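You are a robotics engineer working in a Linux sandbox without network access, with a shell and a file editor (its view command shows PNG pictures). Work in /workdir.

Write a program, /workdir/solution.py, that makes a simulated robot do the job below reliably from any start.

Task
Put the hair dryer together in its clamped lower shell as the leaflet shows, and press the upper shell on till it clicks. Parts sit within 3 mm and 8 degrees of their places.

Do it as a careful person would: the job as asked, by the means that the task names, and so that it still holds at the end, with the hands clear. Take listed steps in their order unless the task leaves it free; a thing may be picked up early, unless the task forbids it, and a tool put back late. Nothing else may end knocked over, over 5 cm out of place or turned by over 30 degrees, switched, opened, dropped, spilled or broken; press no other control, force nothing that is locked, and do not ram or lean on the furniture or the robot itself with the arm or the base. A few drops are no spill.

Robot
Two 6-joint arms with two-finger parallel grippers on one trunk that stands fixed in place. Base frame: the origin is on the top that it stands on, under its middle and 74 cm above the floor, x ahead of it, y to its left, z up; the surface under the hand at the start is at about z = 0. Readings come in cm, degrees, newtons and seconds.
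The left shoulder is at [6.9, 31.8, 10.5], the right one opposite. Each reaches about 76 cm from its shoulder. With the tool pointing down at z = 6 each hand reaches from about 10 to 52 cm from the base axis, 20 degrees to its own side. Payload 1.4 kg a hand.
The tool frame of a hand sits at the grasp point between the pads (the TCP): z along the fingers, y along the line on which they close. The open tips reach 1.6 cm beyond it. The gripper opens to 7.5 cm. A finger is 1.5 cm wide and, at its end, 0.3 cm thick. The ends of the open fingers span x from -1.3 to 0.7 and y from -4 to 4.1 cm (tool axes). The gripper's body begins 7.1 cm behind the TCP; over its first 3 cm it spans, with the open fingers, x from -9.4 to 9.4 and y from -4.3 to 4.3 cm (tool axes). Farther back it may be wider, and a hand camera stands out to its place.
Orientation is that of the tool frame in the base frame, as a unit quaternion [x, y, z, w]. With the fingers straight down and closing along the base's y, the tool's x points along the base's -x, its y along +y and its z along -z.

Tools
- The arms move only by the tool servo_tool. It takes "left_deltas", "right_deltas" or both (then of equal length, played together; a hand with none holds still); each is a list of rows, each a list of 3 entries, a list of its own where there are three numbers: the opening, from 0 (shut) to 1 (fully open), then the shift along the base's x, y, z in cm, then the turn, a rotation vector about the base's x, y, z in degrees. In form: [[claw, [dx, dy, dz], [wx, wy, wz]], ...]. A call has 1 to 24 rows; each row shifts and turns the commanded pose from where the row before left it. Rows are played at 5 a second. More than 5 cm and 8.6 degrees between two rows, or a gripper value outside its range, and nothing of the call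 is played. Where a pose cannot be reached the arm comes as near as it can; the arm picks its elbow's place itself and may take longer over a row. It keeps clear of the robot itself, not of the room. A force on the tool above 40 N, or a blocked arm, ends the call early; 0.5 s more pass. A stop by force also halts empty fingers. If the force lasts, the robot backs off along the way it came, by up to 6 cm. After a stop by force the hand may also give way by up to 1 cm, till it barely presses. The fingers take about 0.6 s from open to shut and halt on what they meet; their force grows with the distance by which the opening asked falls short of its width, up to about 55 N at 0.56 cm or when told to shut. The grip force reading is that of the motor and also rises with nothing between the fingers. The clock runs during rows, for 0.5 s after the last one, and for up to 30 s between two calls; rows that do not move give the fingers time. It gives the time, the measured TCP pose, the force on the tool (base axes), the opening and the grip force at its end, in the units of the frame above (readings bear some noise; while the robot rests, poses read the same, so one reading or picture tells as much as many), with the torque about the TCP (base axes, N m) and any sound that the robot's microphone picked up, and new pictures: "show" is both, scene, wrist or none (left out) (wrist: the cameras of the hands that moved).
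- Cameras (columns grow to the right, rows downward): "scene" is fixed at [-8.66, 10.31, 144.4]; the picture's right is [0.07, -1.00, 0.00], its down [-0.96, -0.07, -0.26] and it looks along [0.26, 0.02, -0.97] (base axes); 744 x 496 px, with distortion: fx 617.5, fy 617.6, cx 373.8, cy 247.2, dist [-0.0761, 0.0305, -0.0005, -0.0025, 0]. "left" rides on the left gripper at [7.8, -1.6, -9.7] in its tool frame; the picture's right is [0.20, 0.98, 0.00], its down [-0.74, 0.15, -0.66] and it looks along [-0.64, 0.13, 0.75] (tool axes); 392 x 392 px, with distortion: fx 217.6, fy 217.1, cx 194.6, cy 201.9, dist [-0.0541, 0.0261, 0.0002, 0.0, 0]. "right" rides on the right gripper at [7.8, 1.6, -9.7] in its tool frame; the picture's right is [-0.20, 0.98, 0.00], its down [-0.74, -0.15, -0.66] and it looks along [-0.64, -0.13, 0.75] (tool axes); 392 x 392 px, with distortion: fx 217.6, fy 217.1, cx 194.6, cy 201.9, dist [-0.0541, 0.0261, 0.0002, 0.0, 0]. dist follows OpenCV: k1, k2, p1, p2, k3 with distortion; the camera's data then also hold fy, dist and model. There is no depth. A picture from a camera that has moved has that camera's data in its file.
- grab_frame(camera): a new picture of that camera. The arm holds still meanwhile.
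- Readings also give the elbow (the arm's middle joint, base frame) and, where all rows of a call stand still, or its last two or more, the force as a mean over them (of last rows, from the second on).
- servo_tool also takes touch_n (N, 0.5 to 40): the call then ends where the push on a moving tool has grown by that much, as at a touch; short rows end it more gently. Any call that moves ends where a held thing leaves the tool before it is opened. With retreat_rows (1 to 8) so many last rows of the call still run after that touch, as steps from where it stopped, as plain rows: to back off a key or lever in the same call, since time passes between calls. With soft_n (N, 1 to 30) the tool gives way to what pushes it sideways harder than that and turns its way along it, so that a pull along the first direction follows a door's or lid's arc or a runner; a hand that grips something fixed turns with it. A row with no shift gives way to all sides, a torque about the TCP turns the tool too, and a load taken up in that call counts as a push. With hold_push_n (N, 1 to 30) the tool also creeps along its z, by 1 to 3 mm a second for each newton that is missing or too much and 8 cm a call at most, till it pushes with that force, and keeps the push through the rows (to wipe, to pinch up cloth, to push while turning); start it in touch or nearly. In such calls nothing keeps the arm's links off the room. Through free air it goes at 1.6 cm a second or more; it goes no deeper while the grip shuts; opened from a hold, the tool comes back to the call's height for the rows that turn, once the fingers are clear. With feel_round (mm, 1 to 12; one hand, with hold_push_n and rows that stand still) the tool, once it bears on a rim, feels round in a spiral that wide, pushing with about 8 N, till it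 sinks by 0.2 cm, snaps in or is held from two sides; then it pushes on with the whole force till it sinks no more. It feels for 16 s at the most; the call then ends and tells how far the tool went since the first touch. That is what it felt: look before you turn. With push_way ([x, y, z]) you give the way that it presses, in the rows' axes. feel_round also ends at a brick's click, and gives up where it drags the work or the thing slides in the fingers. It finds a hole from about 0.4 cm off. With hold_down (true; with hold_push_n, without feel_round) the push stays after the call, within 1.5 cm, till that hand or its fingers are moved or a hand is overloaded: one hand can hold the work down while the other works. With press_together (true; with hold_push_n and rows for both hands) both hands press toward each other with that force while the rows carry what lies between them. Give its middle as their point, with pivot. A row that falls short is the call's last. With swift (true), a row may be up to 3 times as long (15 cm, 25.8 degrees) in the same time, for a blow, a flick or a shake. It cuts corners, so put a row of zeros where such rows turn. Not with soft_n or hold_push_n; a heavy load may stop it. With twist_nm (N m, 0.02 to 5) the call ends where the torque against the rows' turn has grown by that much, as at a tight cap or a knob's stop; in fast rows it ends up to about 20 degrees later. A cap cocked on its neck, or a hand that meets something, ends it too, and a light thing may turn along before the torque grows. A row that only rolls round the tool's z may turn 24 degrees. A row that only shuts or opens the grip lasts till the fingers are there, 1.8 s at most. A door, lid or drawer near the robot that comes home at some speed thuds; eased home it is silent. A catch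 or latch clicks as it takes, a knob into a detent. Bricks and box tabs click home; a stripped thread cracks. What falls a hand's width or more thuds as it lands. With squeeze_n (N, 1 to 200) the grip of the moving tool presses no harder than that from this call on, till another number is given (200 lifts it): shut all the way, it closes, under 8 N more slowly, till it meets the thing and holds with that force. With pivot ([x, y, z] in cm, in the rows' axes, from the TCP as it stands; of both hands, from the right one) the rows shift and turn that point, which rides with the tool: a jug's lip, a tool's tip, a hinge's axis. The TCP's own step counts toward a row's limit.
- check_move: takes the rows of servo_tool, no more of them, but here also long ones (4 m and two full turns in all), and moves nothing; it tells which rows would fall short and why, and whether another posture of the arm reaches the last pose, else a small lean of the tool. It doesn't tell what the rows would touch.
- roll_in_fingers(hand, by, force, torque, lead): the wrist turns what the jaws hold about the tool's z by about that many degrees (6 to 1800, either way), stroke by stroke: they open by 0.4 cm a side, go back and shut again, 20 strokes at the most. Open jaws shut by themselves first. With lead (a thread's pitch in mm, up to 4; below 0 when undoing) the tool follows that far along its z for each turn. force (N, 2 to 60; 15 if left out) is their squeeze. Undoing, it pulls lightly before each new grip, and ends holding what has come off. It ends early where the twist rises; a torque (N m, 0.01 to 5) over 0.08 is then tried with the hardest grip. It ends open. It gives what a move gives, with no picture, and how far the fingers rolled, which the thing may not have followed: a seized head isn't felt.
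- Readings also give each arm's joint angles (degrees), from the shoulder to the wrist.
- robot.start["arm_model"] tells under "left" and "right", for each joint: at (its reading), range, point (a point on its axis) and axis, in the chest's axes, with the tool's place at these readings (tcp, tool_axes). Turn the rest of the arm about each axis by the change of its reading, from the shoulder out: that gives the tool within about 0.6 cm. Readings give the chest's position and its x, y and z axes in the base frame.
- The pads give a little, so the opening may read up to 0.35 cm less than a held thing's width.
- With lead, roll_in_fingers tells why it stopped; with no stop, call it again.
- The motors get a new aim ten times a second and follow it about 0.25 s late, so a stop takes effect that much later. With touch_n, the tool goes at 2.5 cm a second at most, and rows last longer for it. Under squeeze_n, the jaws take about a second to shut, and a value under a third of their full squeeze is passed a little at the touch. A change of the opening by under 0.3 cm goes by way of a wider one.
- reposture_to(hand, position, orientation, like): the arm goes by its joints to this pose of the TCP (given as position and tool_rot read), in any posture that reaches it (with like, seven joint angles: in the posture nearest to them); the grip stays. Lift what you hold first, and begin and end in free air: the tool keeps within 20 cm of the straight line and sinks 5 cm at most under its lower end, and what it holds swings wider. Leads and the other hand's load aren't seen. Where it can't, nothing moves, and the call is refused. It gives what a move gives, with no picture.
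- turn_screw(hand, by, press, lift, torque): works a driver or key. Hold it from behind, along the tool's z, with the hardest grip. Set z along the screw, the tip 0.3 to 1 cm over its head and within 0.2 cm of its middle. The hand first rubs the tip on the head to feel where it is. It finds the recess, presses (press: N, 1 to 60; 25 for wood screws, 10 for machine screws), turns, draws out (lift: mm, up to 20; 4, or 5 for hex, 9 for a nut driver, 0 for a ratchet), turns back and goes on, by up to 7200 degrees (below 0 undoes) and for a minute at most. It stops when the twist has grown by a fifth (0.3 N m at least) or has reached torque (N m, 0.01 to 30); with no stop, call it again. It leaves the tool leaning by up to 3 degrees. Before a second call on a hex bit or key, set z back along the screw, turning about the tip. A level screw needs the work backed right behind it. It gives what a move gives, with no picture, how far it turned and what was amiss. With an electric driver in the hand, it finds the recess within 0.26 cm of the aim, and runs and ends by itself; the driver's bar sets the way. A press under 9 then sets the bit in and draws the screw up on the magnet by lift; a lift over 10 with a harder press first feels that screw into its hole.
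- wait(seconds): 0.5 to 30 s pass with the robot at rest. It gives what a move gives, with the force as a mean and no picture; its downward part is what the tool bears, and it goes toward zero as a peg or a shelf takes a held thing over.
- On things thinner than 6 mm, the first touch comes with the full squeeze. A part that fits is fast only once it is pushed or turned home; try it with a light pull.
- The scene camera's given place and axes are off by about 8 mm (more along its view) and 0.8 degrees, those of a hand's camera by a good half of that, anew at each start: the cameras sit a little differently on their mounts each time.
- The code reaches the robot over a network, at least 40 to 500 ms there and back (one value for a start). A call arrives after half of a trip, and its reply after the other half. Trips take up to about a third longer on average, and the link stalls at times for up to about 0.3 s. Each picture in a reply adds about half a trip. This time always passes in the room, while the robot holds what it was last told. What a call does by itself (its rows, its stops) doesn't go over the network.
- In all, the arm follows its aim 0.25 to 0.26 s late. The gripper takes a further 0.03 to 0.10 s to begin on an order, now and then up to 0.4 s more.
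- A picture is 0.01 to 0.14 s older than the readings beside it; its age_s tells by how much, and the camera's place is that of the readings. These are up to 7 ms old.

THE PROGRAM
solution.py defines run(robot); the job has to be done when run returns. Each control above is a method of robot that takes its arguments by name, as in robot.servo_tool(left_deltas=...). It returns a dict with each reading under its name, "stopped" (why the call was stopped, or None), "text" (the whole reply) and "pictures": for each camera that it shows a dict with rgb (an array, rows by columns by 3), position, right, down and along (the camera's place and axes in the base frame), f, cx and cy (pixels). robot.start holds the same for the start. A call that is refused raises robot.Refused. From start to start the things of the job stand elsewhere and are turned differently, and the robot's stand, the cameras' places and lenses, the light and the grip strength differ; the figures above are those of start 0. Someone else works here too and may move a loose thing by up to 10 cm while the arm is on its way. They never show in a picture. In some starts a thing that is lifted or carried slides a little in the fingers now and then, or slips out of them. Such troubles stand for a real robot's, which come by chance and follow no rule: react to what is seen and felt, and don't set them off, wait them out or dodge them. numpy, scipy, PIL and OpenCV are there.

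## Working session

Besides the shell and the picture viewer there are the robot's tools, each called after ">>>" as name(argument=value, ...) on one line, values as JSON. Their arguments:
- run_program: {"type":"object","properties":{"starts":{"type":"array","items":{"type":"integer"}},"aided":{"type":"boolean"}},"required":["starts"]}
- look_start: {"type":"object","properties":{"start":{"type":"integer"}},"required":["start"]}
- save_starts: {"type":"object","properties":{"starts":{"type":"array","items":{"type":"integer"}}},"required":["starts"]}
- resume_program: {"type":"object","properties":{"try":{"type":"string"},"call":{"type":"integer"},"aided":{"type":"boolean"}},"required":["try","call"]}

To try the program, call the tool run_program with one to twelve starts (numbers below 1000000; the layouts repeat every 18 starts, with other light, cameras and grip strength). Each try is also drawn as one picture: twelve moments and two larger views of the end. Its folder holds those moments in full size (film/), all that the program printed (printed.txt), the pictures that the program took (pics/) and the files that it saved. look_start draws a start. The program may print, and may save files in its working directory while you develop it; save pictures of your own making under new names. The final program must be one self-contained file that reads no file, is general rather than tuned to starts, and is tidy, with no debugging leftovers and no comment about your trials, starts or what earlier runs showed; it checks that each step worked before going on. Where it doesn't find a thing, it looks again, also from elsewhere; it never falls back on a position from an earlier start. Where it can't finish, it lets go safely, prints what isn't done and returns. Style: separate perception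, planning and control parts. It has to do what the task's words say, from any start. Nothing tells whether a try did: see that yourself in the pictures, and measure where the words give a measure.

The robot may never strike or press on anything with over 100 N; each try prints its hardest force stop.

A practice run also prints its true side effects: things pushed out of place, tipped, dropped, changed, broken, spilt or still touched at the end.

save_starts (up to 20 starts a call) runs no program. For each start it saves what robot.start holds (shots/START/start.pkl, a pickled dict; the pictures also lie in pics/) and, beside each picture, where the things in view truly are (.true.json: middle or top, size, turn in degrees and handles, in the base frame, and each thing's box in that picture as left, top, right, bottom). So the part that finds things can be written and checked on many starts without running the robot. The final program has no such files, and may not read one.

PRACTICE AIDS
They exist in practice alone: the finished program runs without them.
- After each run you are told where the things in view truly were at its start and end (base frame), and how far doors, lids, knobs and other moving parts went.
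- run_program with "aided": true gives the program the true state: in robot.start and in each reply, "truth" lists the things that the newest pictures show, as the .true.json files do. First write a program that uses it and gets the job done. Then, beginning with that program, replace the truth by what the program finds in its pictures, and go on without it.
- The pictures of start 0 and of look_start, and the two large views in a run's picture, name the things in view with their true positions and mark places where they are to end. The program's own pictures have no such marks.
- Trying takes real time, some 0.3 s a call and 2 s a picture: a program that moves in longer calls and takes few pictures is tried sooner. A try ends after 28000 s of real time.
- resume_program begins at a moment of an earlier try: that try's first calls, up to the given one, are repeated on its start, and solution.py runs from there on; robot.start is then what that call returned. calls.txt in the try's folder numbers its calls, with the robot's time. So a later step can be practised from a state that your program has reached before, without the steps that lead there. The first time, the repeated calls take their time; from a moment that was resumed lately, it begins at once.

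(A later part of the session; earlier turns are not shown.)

```bash
cd /workdir && cat src/30_vision.py
```

```text
# ======================================================================================================================
# Perception: pictures, and fitting a shape to a picture
# ======================================================================================================================

GLARE = 250     # from here on a colour is cut off


class Lens:
    def __init__(self, data):
        self.focal = np.array([data['f'], data.get('fy', data['f'])])
        self.centre = np.array([data['cx'], data['cy']])
        self.distortion = np.array(data.get('dist', np.zeros(5)), float)
        self.size = np.array(data['rgb'].shape[1::-1])

    def _bend(self, x):
        k1, k2, p1, p2, k3 = self.distortion
        r2 = np.minimum((x * x).sum(-1, keepdims=True), 2.5)
        xy = 2 * x[..., :1] * x[..., 1:]
        return x * (1 + r2 * (k1 + r2 * (k2 + r2 * k3))) + xy * [p1, p2] + (r2 + 2 * x * x) * [p2, p1]

    def project(self, points):
        return self._bend(points[..., :2] / np.maximum(points[..., 2:], .01)) * self.focal + self.centre

    def rays(self, uv):
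        goal = x = (uv - self.centre) / self.focal
        for _ in range(5):
            x = x + goal - self._bend(x)
        return np.concatenate([x, np.ones_like(x[..., :1])], -1)

    def inside(self, uv, border=2):
        return ((uv >= border) & (uv <= self.size - 1 - border)).all(-1)

    def slopes(self, T, points):
        """Change of the points' pixels (n, 2, 6) with a twist of their frame T."""
        P = apply(T, points)
        g = np.eye(2) * (self.focal / P[:, 2:])[:, None]
        g = np.concatenate([g, -g @ P[:, :2, None] / P[:, 2:, None]], -1) @ T[:3, :3]
        return np.concatenate([g, np.cross(points[:, None], g)], -1)


def sample(image, uv):
    uv = uv.astype(np.float32)
    return cv2.remap(image, uv[..., 0], uv[..., 1], cv2.INTER_LINEAR, borderMode=cv2.BORDER_REPLICATE)


def tone_of(rgb):
    log = np.log(rgb + 12)
    return np.stack([log.mean(-1), log[..., 0] - log[..., 1], log[..., 1] - log[..., 2]], -1)


def colour_of(tone):
    log = tone[..., 1:2] * [1, 0, 0] - tone[..., 2:] * [0, 0, 1]
    return np.exp(log - log.mean(-1, keepdims=True) + tone[..., :1]) - 12


def table_tone(rgb, earlier=None):
    """The table's tone in a picture. The blue plates tell where to look for it, and what it is where it is glaring."""
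    colours = cv2.blur(rgb.astype(np.float32), (3, 3))[::3, ::3].reshape(-1, 3)
    glaring = colours.max(1) > GLARE
    tones = tone_of(colours[~glaring])
    tone = tone_of(PAINT_RGB[PAINT['table']]) if earlier is None else earlier
    blue = tones[(length(tones[:, 1:] - tone[1:] + .33) < .16) & (tones[:, 0] > 4.3)]
    if len(blue) > 200:
        tone = np.r_[np.percentile(blue[:, 0], 60) + .5, np.median(blue[:, 1:], 0) + .335]
    for _ in range(3):
        alike = tones[(length(tones[:, 1:] - tone[1:]) < .035) & (tones[:, 0] > 4.6)]
        if len(alike) > 500:
            tone = np.r_[tone[0] if glaring.sum() > len(alike) / 2 else np.percentile(alike[:, 0], 60), np.median(alike[:, 1:], 0)]
    return tone


class Picture:
    """A picture, the table's tone in it, and what is known of where it was taken."""

    def __init__(self, camera, data, table):
        self.camera, self.lens, self.raw, self.table = camera, Lens(data), data['rgb'], table
        self.pose = self.posture = self.gripper = None
        self.cover = np.full(self.raw.shape[:2], np.inf, np.float32)

    @cached_property
    def palette(self):
        """The colour of each paint in full light."""
        return colour_of(tone_of(PAINT_RGB) - tone_of(PAINT_RGB[PAINT['table']]) + self.table)

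    @cached_property
    def paints(self):
        """For each paint, how likely each pixel is to show it, from 0 to 255."""
        tones, odds = tone_of(cv2.GaussianBlur(self.raw.astype(np.float32), (0, 0), .6)), []
        for mean, spread in np.array(list(TONES.values())):
            lit = mean + self.table + np.outer([-.8, 0, .8], [spread[0], 0, 0])
            spread = (spread * [.75, 1, 1]).astype(np.float32)
            odds.append(sum((1 + np.square((tones - tone) / spread).sum(-1) / 8) ** -5.5 / (3 * spread.prod())
                            for tone in tone_of(np.minimum(colour_of(lit), 255)).astype(np.float32)))
        return np.tensordot(255 * PAINT_TONES, odds / (np.sum(odds, 0) + .5), 1).astype(np.uint8)

    def cover_with_balls(self, centres, radii):
        """Note how near the robot is in each pixel."""
        P = apply(inv(self.pose), centres)
        for k in np.argsort(-P[:, 2]):
            if P[k, 2] > 1.5 * radii[k] and length(P[k, :2]) < 2 * P[k, 2]:
                radius = 1.1 * self.lens.focal[0] * radii[k] * length(P[k]) / P[k, 2] ** 2 + 2
                cv2.circle(self.cover, self.lens.project(P[k]).astype(int), int(radius), float(P[k, 2]), -1)

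    def silhouette(self, solids, margin):
        """Mask of solids that are given in the camera's frame."""
        mask = np.zeros(self.cover.shape, np.uint8)
        for vertices, faces, _ in solids:
            uv = np.clip(self.lens.project(vertices), -3000, 3000).round().astype(np.int32)
            for face in faces[(vertices[faces, 2] > .5).all(1)]:
                cv2.fillConvexPoly(mask, uv[face], 1)
        return cv2.dilate(mask, np.ones((2 * margin + 1,) * 2, np.uint8)) > 0

    def shows(self, points):
        """Which points of the camera's frame are in the picture and not behind an arm."""
        uv = self.lens.project(points)
        column, row = np.moveaxis(np.clip(uv, 0, self.lens.size - 1).astype(int), -1, 0)
        return self.lens.inside(uv, 3) & (points[..., 2] > 2) & (points[..., 2] < self.cover[row, column])


def cast(rays, bodies, up):
    """Depth, body number, paint and light of what each ray (z = 1) meets. Bodies are (mesh, pose in the camera)."""
    triangles, marks = [], []
    for k, (mesh, T) in enumerate(bodies):
        corners, normals = apply(T, mesh.vertices)[mesh.faces], mesh.normals @ T[:3, :3].T
        front = ((normals * corners[:, 0]).sum(1) < -1e-4) & (corners[..., 2].max(1) > .5)
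        triangles.append(corners[front])
        marks.append(np.c_[np.full(front.sum(), k), mesh.paints[front], .6 + .4 * np.clip(normals[front] @ up, -.4, 1)])
    triangles, marks = np.concatenate(triangles), np.concatenate(marks)
    flat = triangles[..., :2] / np.maximum(triangles[..., 2:], 1e-3)
    low, high = flat.min(1), flat.max(1)
    inverse = inv(triangles.swapaxes(1, 2)).astype(np.float32)

    depth, met = np.full(len(rays), np.inf), np.tile([-1., PAINT['table'], 1.], (len(rays), 1))
    tile = np.floor(rays[:, :2] / .16) @ [1, 1000]
    for group in (np.flatnonzero(tile == k) for k in np.unique(tile)):
        near = np.flatnonzero(((low <= rays[group, :2].max(0)) & (high >= rays[group, :2].min(0))).all(1))
        if len(near):
            weights = inverse[near] @ rays[group].T.astype(np.float32)
            nearness = np.where(weights.min(1) >= -1e-6, weights.sum(1), 0)
            hit = nearness.max(0) > 0
            depth[group[hit]], met[group[hit]] = 1 / nearness.max(0)[hit], marks[near[nearness.argmax(0)[hit]]]
    return depth, met[:, 0].astype(int), met[:, 1].astype(int), met[:, 2]


def thinned(items, limit):
    return items[np.linspace(0, len(items) - 1, min(limit, len(items))).astype(int)]


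class Outline:
    """The points on a mesh's edges that a picture should show, with what lies `gap` pixels to either side."""

    def __init__(self, picture, mesh, T, others, gap, limit):
        self.picture = picture
        front = ((mesh.points - inv(T)[:3, 3])[:, None] * mesh.normals[mesh.sides]).sum(-1) < 0
        edge = (front[:, 0] != front[:, 1]) | mesh.sharp & front[:, 0]
        chosen = thinned(np.flatnonzero(edge & picture.shows(apply(T, mesh.points))), limit)
        self.points, self.runs = mesh.points[chosen], mesh.runs[chosen]
        P, (uv, normal, span) = apply(T, self.points), self.place(T)
        rays = np.concatenate([P / P[:, 2:], *(picture.lens.rays(uv + side * gap * normal) for side in (1, -1))])
        met = cast(rays, [(mesh, T), *others], picture.pose[2, :3])
        depth, owner, paint, light = (values.reshape(3, -1) for values in met)
        seen = ~((owner > 0) & (depth < P[:, 2] - .15)).any(0) & (depth[0] > P[:, 2] - .06) & (span > .4)
        self.points, self.runs, self.weight = self.points[seen], self.runs[seen], np.minimum(span[seen] / 3, 1.5)
        self.own, self.paint, self.light = owner[1:, seen] == 0, paint[1:, seen], light[1:, seen]

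    def place(self, T):
        """Pixel, normal and length in pixels of each piece of edge."""
        uv = self.picture.lens.project(apply(T, self.points))
        run = (self.picture.lens.project(apply(T, self.points + .05 * self.runs)) - uv) / .05
        return uv, unit(run[:, ::-1] * [1, -1]), length(run)

    def match(self, T, reach):
        """For each point: where the picture has such an edge, its normal, the trust in it and the most that can be."""
        uv, normal, _ = self.place(T)
        offsets = np.arange(-reach - 1, reach + 1.01, .5)
        across = uv[:, None] + offsets[:, None] * normal[:, None]
        rgb, gain = self.picture.raw.astype(np.float32), np.exp(5.25 - min(self.picture.table[0], 5.4))
        profile = sum(sample(rgb, across + k * normal[:, None, ::-1] * [1, -1]) for k in (-.8, .8)) / 2
        painted = np.minimum(self.picture.palette[self.paint] * self.light[..., None], 255)
        sides = np.where(self.own[..., None], painted, [profile[:, -1], profile[:, 0]])
        step, slope = gain * (sides[0] - sides[1]), gain * (profile[:, 2:] - profile[:, :-2])
        alike = (unit(slope - .5 * slope.mean(-1, keepdims=True)) * unit(step - .5 * step.mean(-1, keepdims=True))[:, None]).sum(-1)
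        strength = length(slope)
        before, peak, after = strength[:, :-2], strength[:, 1:-1], strength[:, 2:]
        clear = np.clip(peak / (.25 * length(step)[:, None] + 1e-6), 0, 1.5) * np.clip(alike[:, 1:-1] / .4 - .4, 0, 1)
        merit = (peak >= before) * (peak > after) * (peak > 3) * clear * np.exp(-.5 * (offsets[2:-2] / reach) ** 2)
        best = np.arange(len(uv)), merit.argmax(1)
        bulge = np.minimum(before[best] - 2 * peak[best] + after[best], -1e-6)
        found = offsets[2:-2][best[1]] + np.clip(.25 * (before[best] - after[best]) / bulge, -.5, .5)
        due = self.weight * (length(step) > 14) * self.own.any(0)
        trust = due * (merit[best] > .15) * np.minimum(peak[best] / 14, 1) * np.minimum(2 * clear[best], 1)
        return uv + found[:, None] * normal, normal, trust, due


class Stencil:
    """Probes that a mesh's paints should fill, on its faces and inside its outline, and should not fill outside it."""

    def __init__(self, picture, mesh, T, others):
        self.picture, self.T = picture, T
        middle = apply(T, mesh.middle)
        radius = picture.lens.focal[0] * mesh.radius / max(middle[2], mesh.radius)
        self.gap = np.clip(radius / 10, 1.2, 3.5)
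        outline = Outline(picture, mesh, T, others, self.gap, 500)
        uv, normal, _ = outline.place(T)
        differ = (PAINT_TONES[outline.paint[0]] * PAINT_TONES[outline.paint[1]]).sum(1) == 0
        side, k = np.nonzero(outline.own & (differ | ~outline.own[::-1]))
        self.size = outline.weight[k].sum()
        if len(k) < 10:
            self.size = 0
            return
        side, k = thinned(side, 120), thinned(k, 120)
        inward, weight = self.gap * normal[k] * (1 - 2 * side[:, None]), .6 * outline.weight[k] / outline.weight[k].sum()

        mesh_uv = grid(*(np.linspace(low, high, 15)[1:-1] for low, high in zip(uv.min(0), uv.max(0))))
        rays = picture.lens.rays(mesh_uv)
        depth, owner, paint, _ = cast(rays, [(mesh, T), *others], picture.pose[2, :3])
        on = np.flatnonzero(owner == 0)
        on = on[picture.shows(rays[on] * depth[on, None])]
        self.points = np.concatenate([outline.points[k]] * 2 + [apply(inv(T), rays[on] * depth[on, None])])
        self.uv = np.concatenate([uv[k] + inward, uv[k] - inward, mesh_uv[on]])
        self.paint = np.concatenate([outline.paint[side, k]] * 2 + [paint[on]])
        self.weight = np.r_[weight, -weight * differ[k], np.full(len(on), .4 / max(len(on), 1))]

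    def scores(self, uv):
        column, row = (np.clip(uv[..., k] + .5, 0, self.picture.lens.size[k] - 1).astype(int) for k in (0, 1))
        return self.picture.paints[self.paint, row, column] @ (self.weight / 255).astype(np.float32)

    def search(self, spread, rng):
        """Score and pose of the best place within a covariance, and how many pixels away that is."""
        slopes = self.picture.lens.slopes(self.T, self.points).astype(np.float32)
        values, vectors = np.linalg.eigh(spread)
        root = vectors * np.sqrt(np.maximum(values, 0))
        pixels = (slopes @ root).reshape(-1, 6).astype(np.float32)
        values, vectors = np.linalg.eigh(pixels.T @ pixels / len(self.uv))
        count = int(np.clip(8 * np.sqrt(1 + values / self.gap ** 2).prod(), 100, 5000))
        tries = np.vstack([np.zeros(6), 1.2 * rng.normal(size=(count, 6))])
        for width in (1., .7, .45, .25, None):
            moves = (tries.astype(np.float32) @ pixels.T).reshape(len(tries), -1, 2)
            scores = self.scores(self.uv.astype(np.float32) + moves)
            order = np.argsort(.004 * np.square(tries).sum(1) - scores)
            if width:
                noise = rng.normal(size=(240, 6)) / np.sqrt(2 + 3 * values / (width * self.gap) ** 2) @ vectors.T
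                tries = np.vstack([tries[order[:8]], np.tile(tries[order[:8]], (30, 1)) + noise])
        best = order[0]
        return scores[best], self.T @ twist(root @ tries[best]), length(moves[best]).mean()


@dataclass
class Fit:
    T: np.ndarray            # the mesh's pose in the camera
    information: np.ndarray  # what the picture alone says about a twist of that pose ...
    pull: np.ndarray         # ... and where it would take it
    colours: float           # how well the colours agree, up to 1
    edges: float             # share of the expected edges that are there
    size: float              # how much outline is in view
    quality: float = 0.      # both agreements against those of a good picture


def fit_edges(picture, mesh, others, T, prior, spread, reaches=(3, 2, 1.5, 1.5)):
    """Draw a pose T onto the picture's edges, against a prior pose with that covariance."""
    for k, reach in enumerate(reaches):
        if k % 2 == 0:
            outline = Outline(picture, mesh, T, others, 1.1, 2500)
            if len(outline.points) < 10:
                return None
        goal, normal, trust, due = outline.match(T, reach)
        scale = max(.5, reach / 3.3)
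        for _ in range(3):
            miss = ((goal - picture.lens.project(apply(T, outline.points))) * normal).sum(1)
            weight = trust / (scale ** 2 + miss ** 2) * min(1, 2 / np.sqrt(trust.sum() + 1e-9))
            J = (picture.lens.slopes(T, outline.points) * normal[..., None]).sum(1)
            information, pull = J.T @ (J * weight[:, None]), J.T @ (weight * miss)
            change = np.linalg.solve(spread @ information + np.eye(6), spread @ pull + untwist(inv(T) @ prior))
            T, miss, pull = T @ twist(change), miss - J @ change, pull - information @ change
    stencil = Stencil(picture, mesh, T, others)
    edges = np.minimum(1.5 * trust, due)[abs(miss) < .8].sum() / (due.sum() + 1e-9)
    return Fit(T, information, pull, stencil.scores(stencil.uv) if stencil.size else 0., edges, due.sum())


def fit_colours(picture, mesh, others, T, spread, rng):
    """Score and pose of the best match of a mesh's colours near T."""
    score = -1.
    for share in (1., .15):
        stencil = Stencil(picture, mesh, T, others)
        if not stencil.size:
            break
        score, T, pixels = stencil.search(share * spread, rng)
        if pixels < 3 * stencil.gap:
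            break
    return score, T


# ======================================================================================================================
# Perception: the filter over arms, cameras and things
# ======================================================================================================================

def camera_pose(data):
    return pose(Rotation.from_matrix(np.transpose([data['right'], data['down'], data['along']])), data['position'])


def read_pose(reply, hand):
    return pose(Rotation.from_quat(reply[f'{hand}_tool_rot']), reply[f'{hand}_position'])


def covariance(T, sigmas, held=False):
    """Covariance of a twist of T, from spreads in cm and degrees along its parent's axes and, as a seventh, about its
    own y. A held thing turns about the tool's origin, any other about its own."""
    root = adjoint(inv(T if held else shift(*-T[:3, 3]) @ T)) * np.multiply(sigmas[:6], [1, 1, 1, DEG, DEG, DEG])
    return root @ root.T + np.diag([0, 0, 0, 0, np.radians(sum(sigmas[6:])) ** 2, 0])


@dataclass
class Posture:
    """An arm's joint readings, the way each joint last moved, and the torque of gravity on it."""
    q: np.ndarray
    way: np.ndarray
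    load: np.ndarray


class Belief:
    """Extended Kalman filter. A joint is off from its reading by an offset, sag, play and a passing slack."""
    SLACK = .09

    def __init__(self, start):
        self.x, self.P = np.zeros(0), np.zeros((0, 0))
        self.index, self.origin, self.holder, self.posture = {}, {}, {}, {}
        for hand in HANDS:
            for term, sigmas in (('offset', [2.] * 6), ('sag', [0, .12, .15, .6, .6, .6]), ('play', [.15] * 6),
                                 ('slack', [self.SLACK] * 6), ('stand', [.2, .2, .3])):
                self._reset((hand, term), np.diag(np.square(sigmas)))
            mount = inv(read_pose(start, hand)) @ camera_pose(start['pictures'][hand])
            self.put((hand, 'mount'), mount, [.5, .5, .5, .6, .6, .6])
        self.put('scene', camera_pose(start['pictures']['scene']), [.8, .8, 1.2, .7, .7, .7])

    def _reset(self, key, spread):
        if key not in self.index:
            self.index[key] = np.arange(len(spread)) + len(self.x)
            self.x, self.P = np.pad(self.x, (0, len(spread))), np.pad(self.P, (0, len(spread)))
        at = self.index[key]
        self.x[at], self.P[at], self.P[:, at] = 0, 0, 0
        self.P[np.ix_(at, at)] = spread

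    def put(self, key, T, sigmas, holder=None):
        """Start afresh with a body at T, on the table or in a hand."""
        self._reset(key, covariance(T, sigmas, holder))
        self.origin[key], self.holder[key] = T, holder

    def spread(self, key, sigmas):
        return covariance(self.local(key), sigmas, self.holder[key])

    def loosen(self, key, sigmas):
        """Allow for a body having moved by about that much along its parent's axes."""
        self.P[np.ix_(self.index[key], self.index[key])] += self.spread(key, sigmas)

    def read(self, hand, q):
        old = self.posture.get(hand)
        way = np.clip(old.way + (q - old.q) / .25, -1, 1) if old else np.zeros(6)
        self.assume(hand, Posture(q, way, gravity_torques(hand, q)))

    def assume(self, hand, posture):
        change = abs(posture.q - self.posture.get(hand, posture).q)
        at, kept = self.index[hand, 'slack'], np.exp(-change / 6 - change.max() / 30)
        self.x[at] *= kept
        self.P[at] *= kept[:, None]
        self.P[:, at] *= kept
        self.P[at, at] += self.SLACK ** 2 * (1 - kept ** 2)
        self.posture[hand] = posture

    def _value(self, key, x):
        return (self.x if x is None else x)[..., self.index[key]]

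    def joint_error(self, hand, load, x=None):
        offset, sag, play, slack = (self._value((hand, term), x) for term in ('offset', 'sag', 'play', 'slack'))
        return offset + sag * load + play * self.posture[hand].way + slack

    def joints(self, hand, x=None):
        return self.posture[hand].q + self.joint_error(hand, self.posture[hand].load, x)

    def tool(self, hand, x=None):
        return shift(*np.moveaxis(self._value((hand, 'stand'), x), -1, 0)) @ tool_pose(hand, self.joints(hand, x))

    def readings_for(self, hand, T):
        """The joint readings at which the tool truly is at T."""
        q = joint_angles(hand, shift(*-self._value((hand, 'stand'), None)) @ T)
        return q - self.joint_error(hand, gravity_torques(hand, q))

    def local(self, key, x=None):
        return self.origin[key] @ twist(self._value(key, x))

    def body(self, key, x=None):
        return self.tool(self.holder[key], x) @ self.local(key, x) if self.holder[key] else self.local(key, x)

    def camera(self, name, x=None):
        return self.tool(name, x) @ self.local((name, 'mount'), x) if name in HANDS else self.local(name, x)

    def linearise(self, relation):
        """A pose that depends on the state, and the change of its twist with the state."""
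        T = relation(self.x)
        return T, untwist(inv(T) @ relation(self.x + 1e-4 * np.eye(len(self.x)))).T * 1e4

    def predict(self, relation):
        T, G = self.linearise(relation)
        return T, G @ self.P @ G.T

    def absorb(self, relation, T, information, pull=np.zeros(6)):
        """Take in a measurement of such a pose."""
        before = self.x
        for _ in range(2):
            predicted, G = self.linearise(relation)
            gain = self.P @ G.T @ inv(np.eye(6) + information @ G @ self.P @ G.T)
            self.x = before + gain @ (pull - information @ (untwist(inv(T) @ predicted) - G @ (self.x - before)))
        self.P = self.P - gain @ information @ G @ self.P
        self.P = (self.P + self.P.T) / 2

    def hand_over(self, key, holder):
        """From now on a body moves with that hand, or with none."""
        T, G = self.linearise(lambda x: inv(self.tool(holder, x)) @ self.body(key, x) if holder else self.body(key, x))
        change = np.eye(len(self.x))
        change[self.index[key]] = G
        self.P, self.x[self.index[key]] = change @ self.P @ change.T, 0
        self.origin[key], self.holder[key] = T, holder
```

```bash
cd /workdir && cat src/40_world.py
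```

```text
# ======================================================================================================================
# Perception: finding things and keeping track of them
# ======================================================================================================================

def rated_fit(picture, thing, others, T, prior, spread):
    fit = fit_edges(picture, thing.mesh, others, T, prior, spread)
    if fit:
        fit.quality = np.sqrt(max(fit.colours, 0) * fit.edges) / thing.clarity
    return fit


def top_probes(thing, rest):
    """Points, paints and weights that tell a thing from above: its upper faces, and a rim where it is not."""
    corners = apply(rest, thing.mesh.vertices)
    step = np.clip(thing.mesh.radius / 25, .2, .6)
    xs, ys = (np.arange(low - 2, high + 2, step) for low, high in zip(corners.min(0)[:2], corners.max(0)[:2]))
    xy, height = grid(xs, ys), 2000.
    rays = np.c_[xy * [-1, 1] / height, np.ones(len(xy))]
    depth, owner, paint, _ = cast(rays, [(thing.mesh, inv(shift(z=height) @ DOWN) @ rest)], np.array([0, 0, -1]))
    away, nearest = distance_transform_edt((owner < 0).reshape(len(xs), -1), step, return_indices=True)
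    away, nearest = away.ravel(), (nearest[0] * len(ys) + nearest[1]).ravel()
    groups = [np.flatnonzero((owner == 0) & (paint == k)) for k in np.unique(paint[owner == 0])]
    shares = np.sqrt([len(group) for group in groups])
    groups = [thinned(group, 1 + int(130 * share / shares.sum())) for group, share in zip(groups, shares)]
    inside, rim = np.concatenate(groups), thinned(np.flatnonzero((away > 1.1) & (away < 1.9)), 60)
    chosen = np.r_[inside, rim]
    weights = np.r_[np.full(len(inside), 1 / len(inside)), np.full(len(rim), -.8 / len(rim))]
    return np.c_[xy[chosen], height - depth[nearest[chosen]]], paint[nearest[chosen]], weights


class TopView:
    """Pictures laid over one another on level planes. Masked pixels are left out."""
    CELL, PAD = .5, 64
    XS, YS = np.arange(-16, 100, CELL), np.arange(-70, 90, CELL)
    CELLS = grid(XS, YS).reshape(len(XS), len(YS), 2)
    LEVELS = np.array([.3, 1.8, 3.2, 4.6, 6.5, 10, 14, 18, 22])

    def __init__(self, pictures, masks):
        self.pictures, self.masks, self.layers = pictures, masks, {}

    def layer(self, level):
        """For each paint, its share in each cell; and how well each cell has been seen."""
        if level not in self.layers:
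            cells = np.insert(self.CELLS, 2, self.LEVELS[level], -1)
            total, seen = np.zeros((len(PAINTS), *cells.shape[:2]), np.float32), np.zeros(cells.shape[:2], np.float32)
            for picture, mask in zip(self.pictures, self.masks):
                P = apply(inv(picture.pose), cells)
                uv = picture.lens.project(P).astype(np.float32)
                fineness = picture.lens.focal[0] * (picture.pose[2, 3] - cells[..., 2]) / np.square(P).sum(-1)
                weight = picture.shows(P) * (sample(mask.astype(np.uint8), uv) == 0) * np.clip(fineness, 0, 8) ** 2
                total += np.array([sample(paint, uv) for paint in picture.paints]) * weight.astype(np.float32)
                seen += weight
            self.layers[level] = (total / (seen + .3)).astype(np.uint8), seen
        return self.layers[level]

    def share(self, paint):
        return self.layer(0)[0][PAINT[paint]] / 255

    def spots(self, level, paint, size):
        """A paint's share without the areas that are wider than that."""
        shares, seen = self.layer(level)
        areas = np.where(seen > .5, shares[paint] / (1 - .3 / (seen + .31)), 255).astype(np.float32)
        areas = cv2.morphologyEx(areas, cv2.MORPH_OPEN, np.ones((int(max(size, 8) / self.CELL) | 1,) * 2, np.uint8))
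        return np.maximum(shares[paint] - areas, 0)

    def matches(self, thing, rest, allowed, count):
        """The places where a thing matches best: (score, pose), the best first."""
        points, paints, weights = top_probes(thing, rest)
        levels = abs(points[:, 2:] - self.LEVELS).argmin(1)
        maps = {key: np.pad(self.spots(*key, 2.4 * thing.mesh.radius), self.PAD) for key in set(zip(levels, paints))}
        yaws = np.linspace(0, 360, int(np.clip(4 * thing.mesh.radius, 8, 60)), endpoint=False)
        best, best_yaw = np.full(allowed.shape, -1, np.float32), np.zeros(allowed.shape)
        for yaw in yaws:
            score = np.zeros_like(best)
            offsets = np.round(apply(rz(yaw), points)[:, :2] / self.CELL).astype(int) + self.PAD
            for (i, j), level, paint, weight in zip(offsets, levels, paints, weights):
                cv2.scaleAdd(maps[level, paint][i:i + len(self.XS), j:j + len(self.YS)], weight / 255, score, score)
            best_yaw[score > best] = yaw
            best = np.maximum(best, score)
        best, found = np.where(allowed, best, -1), []
        for _ in range(count):
            at = np.unravel_index(best.argmax(), best.shape)
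            found.append((float(best[at]), shift(*self.CELLS[at]) @ rz(best_yaw[at]) @ rest))
            best[length(self.CELLS - self.CELLS[at]) < max(3, thing.mesh.radius / 2)] = -1
        return found


class World:
    """What the robot knows: the filter, the things in it, the top view and the room that is free of walls."""
    GOOD, SURE = .6, .85       # qualities of a fit that is believed, and of one that ends a search

    def __init__(self, start):
        self.belief, self.rng = Belief(start), np.random.default_rng(0)
        self.known, self.survey, self.overview, self.inland = [], [], None, None
        self.opening, self.widths, self.tones = {}, {}, {}
        self.read(start)
        self.footing = np.vstack([self.balls(hand)[0][:, :2] for hand in HANDS] + [[(-35, -38), (-35, 38)]])
        self.walls = ConvexHull(self.footing).equations

    def read(self, reply):
        for hand in HANDS:
            self.belief.read(hand, joint_angles(hand, read_pose(reply, hand)))
            self.opening[hand] = reply[f'{hand}_opening']

    def pose(self, thing):
        return self.belief.body(thing.name)

    def put(self, thing, T, sigmas, holder=None):
        self.belief.put(thing.name, T, sigmas, holder)
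        if thing not in self.known:
            self.known.append(thing)

    def forget(self, thing):
        self.known = [other for other in self.known if other is not thing]

    def tie(self, thing, anchor, offset, sigmas):
        """Put a thing at about that offset from another."""
        self.put(thing, self.pose(anchor) @ offset, [9, 9, 9, 30, 30, 30])
        self.belief.absorb(lambda x: inv(self.belief.body(anchor.name, x)) @ self.belief.body(thing.name, x),
                           offset, inv(covariance(offset, sigmas)))

    def holder(self, thing):
        return self.belief.holder[thing.name] if thing in self.known else None

    def in_dryer(self, part):
        return inv(self.pose(LOWER_SHELL)) @ self.pose(part)

    def held(self, hand):
        return next((thing for thing in self.known if self.belief.holder[thing.name] == hand), None)

    def blocks(self, but=()):
        return STAND + [block.placed(self.pose(thing)) for thing in self.known
                        if thing not in but and not self.belief.holder[thing.name] for block in thing.blocks]

    def balls(self, hand):
        return robot_balls(hand, self.belief.joints(hand), self.opening[hand])

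    def support(self, xy, radius):
        """Height of the table or of the plate that lies on it there, and whether that is all even."""
        point = np.r_[xy, TRAY_Z / 2]
        if min(block.distance(np.r_[xy, z]) for block in self.blocks(but=PARTS) for z in (2., 4.)) < radius / 2:
            return PLATE_Z, False
        for thing, z in ((LOWER_SHELL, PLATE_Z), (RACK, TRAY_Z)):
            if thing in self.known:
                plate = thing.blocks[0].placed(self.pose(thing))
                beyond = (abs(apply(inv(plate.T), point)) - plate.half)[:2].max()
                if beyond < radius:
                    return z * (beyond < 0), beyond < -radius
        near = length(TopView.CELLS - xy)
        ring = (near > radius / 2) & (near < radius + 1.5)
        blue, table = (self.overview.share(paint)[ring].sum() + 1e-6 for paint in ('blue', 'table'))
        return TRAY_Z * (blue > table), min(blue, table) < .15 * max(blue, table)

    # ---- pictures

    def picture(self, camera, data):
        self.tones[camera] = table_tone(data['rgb'], self.tones.get(camera))
        picture = Picture(camera, data, self.tones[camera])
        picture.pose = self.belief.camera(camera)
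        sets = [POST_BALLS.T[:3].T, POST_BALLS[:, 3]], *([values[:ARM_BALL_COUNT if hand == camera else None]
                                                          for values in self.balls(hand)] for hand in HANDS)
        picture.cover_with_balls(*map(np.concatenate, zip(*sets)))
        if camera in HANDS:
            picture.posture, picture.gripper = self.belief.posture[camera], gripper_mesh(camera, self.opening[camera])
        return picture

    @contextmanager
    def at(self, picture):
        """Go back to the posture in which a picture was taken."""
        now = self.belief.posture.get(picture.camera)
        if now:
            self.belief.assume(picture.camera, picture.posture)
        picture.pose = self.belief.camera(picture.camera)
        yield
        picture.pose = self.belief.camera(picture.camera)
        if now:
            self.belief.assume(picture.camera, now)

    def bodies(self, picture, but=None):
        """Meshes and poses, in the camera's frame, of all that may hide something in a picture."""
        bodies = [(thing.mesh, inv(picture.pose) @ self.pose(thing)) for thing in self.known if thing is not but]
        if picture.gripper:
            bodies.append((picture.gripper, inv(self.belief.local((picture.camera, 'mount')))))
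        return bodies

    def beside(self, picture, thing, T):
        """Those of the bodies that lie in the same direction as a thing at T."""
        def cone(mesh, at):
            middle = apply(at, mesh.middle)
            return unit(middle), np.arcsin(mesh.radius / length(middle)) if length(middle) > mesh.radius else np.pi
        axis, angle = cone(thing.mesh, T)
        return [body for body in self.bodies(picture, thing)
                if np.arccos(np.clip(cone(*body)[0] @ axis, -1, 1)) < angle + cone(*body)[1] + .1]

    def top_view(self, pictures, but=()):
        """The top view without the robot's hands and the known things. Plates stay in it, as things may lie on them."""
        masks = []
        for picture in pictures:
            with self.at(picture):
                shown = [thing.mesh for thing in but]
                solids = [solid for mesh, T in self.bodies(picture) if mesh not in shown for solid in moved(T, *mesh.solids)
                          if solid[2] != PAINT['blue']]
                masks.append(picture.silhouette(solids, 4) | (picture.raw.min(-1) > GLARE))
        return TopView(pictures, masks)

    def map_room(self):
        """Bring the top view up to date. There is no wall where there is table."""
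        self.overview = self.top_view(self.survey, but=PARTS)
        table = (self.overview.share('table') > .6).astype(np.uint8)
        table = cv2.morphologyEx(table, cv2.MORPH_OPEN, cv2.getStructuringElement(cv2.MORPH_ELLIPSE, (11, 11))) > 0
        self.walls = ConvexHull(np.vstack([self.footing, TopView.CELLS[table]])).equations
        edges = ConvexHull(np.vstack([[(3, -40), (3, 40), (10, 0)], TopView.CELLS[table]])).equations
        self.inland = -(TopView.CELLS @ edges[:, :2].T + edges[:, 2]).max(-1)

    def wall_distance(self, points):
        return -(points[..., :2] @ self.walls[:, :2].T + self.walls[:, 2]).max(-1)

    # ---- fitting

    def calibrate(self, picture):
        """Find how a hand's camera sits from the fingers in its picture."""
        def relation(x):
            return inv(self.belief.local((picture.camera, 'mount'), x))
        T, spread = self.belief.predict(relation)
        fit = fit_edges(picture, picture.gripper, [], fit_colours(picture, picture.gripper, [], T, spread, self.rng)[1], T, spread)
        if fit and fit.edges > .5:
            self.belief.absorb(relation, fit.T, fit.information, fit.pull)
        return bool(fit and fit.edges > .5)

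    def relation(self, picture, thing):
        return lambda x: inv(self.belief.camera(picture.camera, x)) @ self.belief.body(thing.name, x)

    def fit(self, picture, thing, T, spread):
        others = self.beside(picture, thing, T)
        return rated_fit(picture, thing, others, fit_colours(picture, thing.mesh, others, T, spread, self.rng)[1], T, spread)

    def track(self, picture, thing, leeway=None):
        """Refine a known thing's pose from a picture. With a leeway, also try whether it has moved by that much."""
        with self.at(picture):
            relation = self.relation(picture, thing)
            T, spread = self.belief.predict(relation)
            fit = self.fit(picture, thing, T, spread)
            if leeway:
                wide = self.fit(picture, thing, T, spread + self.belief.spread(thing.name, leeway))
                if wide and wide.quality > max(self.GOOD, (fit.quality if fit else 0) + .1):
                    self.belief.loosen(thing.name, leeway)
                    fit = wide
            if not fit or fit.quality < self.GOOD or fit.size < 8:
                return None
            self.belief.absorb(relation, fit.T, fit.information, fit.pull)
            return fit

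    def direction(self, picture, part):
        """The area in a picture that speaks for a part's direction, less that which speaks for the opposite one."""
        with self.at(picture):
            T = inv(picture.pose) @ self.pose(part)
            others = self.beside(picture, part, T)
        step = part.mesh.radius / 25
        points = T[:3, 3] + np.insert(grid(*[np.arange(-32, 33) * step] * 2), 2, 0, 1)
        points = points[picture.shows(points)]
        column, row = (picture.lens.project(points) + .5).astype(int).T
        own, opposite = (cast(points / points[:, 2:], [(part.mesh, T @ rz(yaw)), *others], picture.pose[2, :3])[2] for yaw in (0, 180))
        telling = (PAINT_TONES[own] * PAINT_TONES[opposite]).sum(1) == 0
        return (picture.paints[own, row, column] / 255 - picture.paints[opposite, row, column] / 255)[telling].sum() * step ** 2

    def guesses(self, picture, thing, poses, sigmas, count):
        """Quality and base pose of the best fits from some poses, the best first."""
        trials = []
        with self.at(picture):
            camera, doubt = self.belief.predict(partial(self.belief.camera, picture.camera))
            for T in poses:
                seen = inv(camera) @ T
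                carry = adjoint(inv(seen))
                spread, others = covariance(T, sigmas) + carry @ doubt @ carry.T, self.beside(picture, thing, seen)
                trials.append((*fit_colours(picture, thing.mesh, others, seen, spread, self.rng), seen, spread, others))
            fits = [rated_fit(picture, thing, others, found, seen, spread)
                    for _, found, seen, spread, others in sorted(trials, key=lambda trial: -trial[0])[:count]]
        return sorted([(fit.quality, camera @ fit.T, fit) for fit in fits if fit and fit.size > 8], key=lambda guess: -guess[0])

    def adopt(self, picture, thing, T, fit, sigmas):
        self.put(thing, T, sigmas)
        with self.at(picture):
            self.belief.absorb(self.relation(picture, thing), fit.T, fit.information, fit.pull)

    def best_pictures(self, pictures, thing, T, least=1.):
        """Those of the pictures that show a thing at T, the best first."""
        merits = []
        for picture in pictures:
            P = apply(inv(picture.pose) @ T, thinned(thing.mesh.points, 100))
            shown = picture.shows(P) & (P[:, 1] < (0 if picture.gripper else np.inf))
            merits.append(shown.mean() ** 2 * picture.lens.focal[0] / length(P).mean())
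        return [pictures[k] for k in np.argsort(merits)[::-1] if merits[k] > least]

    def locate_fixed(self, thing, likeness=None, hints=()):
        """Find the fixture, the rack or the leaflet in the survey."""
        likeness, found = likeness or thing, []
        matches = self.top_view(self.survey).matches(likeness, shift(), np.ones(TopView.CELLS.shape[:2], bool), 3)
        for T in [T for _, T in matches] + list(hints):
            for picture in self.best_pictures(self.survey, thing, T)[:2]:
                found += [(*guess, picture) for guess in self.guesses(picture, likeness, [T], [2, 2, .03, .05, .05, 4], 1)]
        if found:
            quality, T, fit, picture = max(found, key=lambda guess: guess[0])
            if quality > self.GOOD:
                self.adopt(picture, thing, upright(T, 0.), fit, [4, 4, .03, .05, .05, 6])

    def study_survey(self):
        """Find the fixed things that are still missing, and with them the room."""
        if LOWER_SHELL not in self.known:
            self.locate_fixed(LOWER_SHELL)
        if RACK not in self.known:
            self.locate_fixed(RACK, FULL_RACK)
            for part in DISC_PARTS * (RACK in self.known):
                self.tie(part, RACK, DISCS[part.name][0], [.1, .1, .05, 2, .1, 1])
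        if LEAFLET not in self.known:
            behind = [upright(self.pose(LOWER_SHELL), 0) @ shift(11, y) for y in (-4, 0, 4) if LOWER_SHELL in self.known]
            self.locate_fixed(LEAFLET, hints=behind)
        self.map_room()

    def candidates(self, part, pictures, near=None):
        """Places where a loose part may lie, by all the pictures together and by the last one alone."""
        cells, fixed = np.insert(TopView.CELLS, 2, .3, -1), [block.placed(self.pose(LEAFLET)) for block in LEAFLET.blocks
                                                              if LEAFLET in self.known]
        allowed = np.min([block.distance(cells) for block in STAND + fixed] + [self.inland], 0) > min(part.mesh.radius / 2, 3)
        if near is not None:
            allowed &= length(TopView.CELLS - near[:2]) < 13 + part.mesh.radius / 2
        places = []
        for group in [pictures] + [pictures[-1:]] * (len(pictures) > 1):
            matches = self.top_view(group).matches(part, part.rests[0], allowed, 3)
            places += [part.middle(T) for score, T in matches if score > max(.1, .6 * matches[0][0])]
        places += [] if near is None else [near]
        return [place for k, place in enumerate(places) if all(length(place - earlier) > 1.2 for earlier in places[:k])]

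    def best_guess(self, pictures, part, poses, sigmas):
        """The best fit from some poses: its quality in all the pictures, the pose it came from and its fit to the first."""
        best = 0., None, None
        for quality, T, fit in self.guesses(pictures[0], part, poses, sigmas, 5)[:3]:
            others = [self.guesses(picture, part, [T], [.3, .3, .2, 1, 1, 3], 1) for picture in pictures[1:]]
            quality = np.mean([quality] + [guess[0][0] if guess else quality - .15 for guess in others])
            if quality > best[0]:
                start = min(poses, key=lambda pose: length(difference(pose, T)[3:]))
                best = quality, shift(*(T - start)[:2, 3]) @ start, fit
        return best

    def lying(self, part, xy, rests):
        """Poses in which a part may lie at a place, and how far it may be from one of them."""
        z, even = self.support(xy, min(part.mesh.radius, 2.5))
        poses = [shift(*(xy - part.middle(rz(yaw) @ rest)[:2]), z) @ rz(yaw) @ rest
                 for rest in rests for yaw in np.arange(0, 180 if part.reversible else 360, 30)]
        return poses, [.6, .6, *([.05, 1, 1] if even else [.3, 6, 6]), 12, 12 * part.round]

    def recognise(self, part, pictures, near=None, hints=()):
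        """Look for a loose part in some pictures and take it in. Hints are poses in which it may well be.
        Gives the quality of the find, or 0."""
        self.forget(part)
        places, best = self.candidates(part, pictures, near), (self.GOOD, )
        trials = [(-.03, *self.lying(part, place[:2], part.rests[:1])) for place in places]
        trials += [(0., [T], [.4, .4, .3, 5, 5, 5, 12 * part.round]) for T in hints]
        trials += [(-.07, *self.lying(part, place[:2], part.rests[1:])) for place in places if part.rests[1:]]
        for bonus, poses, sigmas in trials:
            chosen = self.best_pictures(pictures, part, poses[0])[:2]
            if chosen and best[0] < self.SURE + .1:
                quality, T, fit = self.best_guess(chosen, part, poses, sigmas)
                if quality + bonus > best[0]:
                    best = quality + bonus, chosen, T, fit, np.multiply(sigmas, [6, 6, 1, 1, 1, 2.5, 1])
        if len(best) == 1:
            return 0.
        quality, (first, *others), *guess = best
        self.adopt(first, part, *guess)
        for picture in others:
            self.track(picture, part)
        return quality

    def settle_direction(self, part, pictures, earlier):
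        """Turn a part end for end if the pictures, or sure earlier poses, say so. Tells whether they leave no doubt."""
        evidence = sum(self.direction(picture, part) for picture in pictures) if part.lookalike else np.inf
        for T, (yaw, weight) in product(earlier, ((0, 2), (180, -2))):
            change = difference(T, self.pose(part) @ rz(yaw))
            evidence += weight * (length(change[:3]) < 1.5 and length(change[3:]) < 35)
        if evidence < 0:
            self.put(part, self.pose(part) @ rz(180), [.5, .5, .2, 3, 3, 5])
            for picture in pictures:
                self.track(picture, part)
        return abs(evidence) > 1

    def touch_down(self, part, z):
        """Take in that a held part has come to rest with its origin at that height."""
        T = shift(z=z - self.pose(part)[2, 3]) @ self.pose(part)
        self.belief.absorb(partial(self.belief.body, part.name), T, inv(covariance(T, [50, 50, .1, 500, 500, 500])))
```

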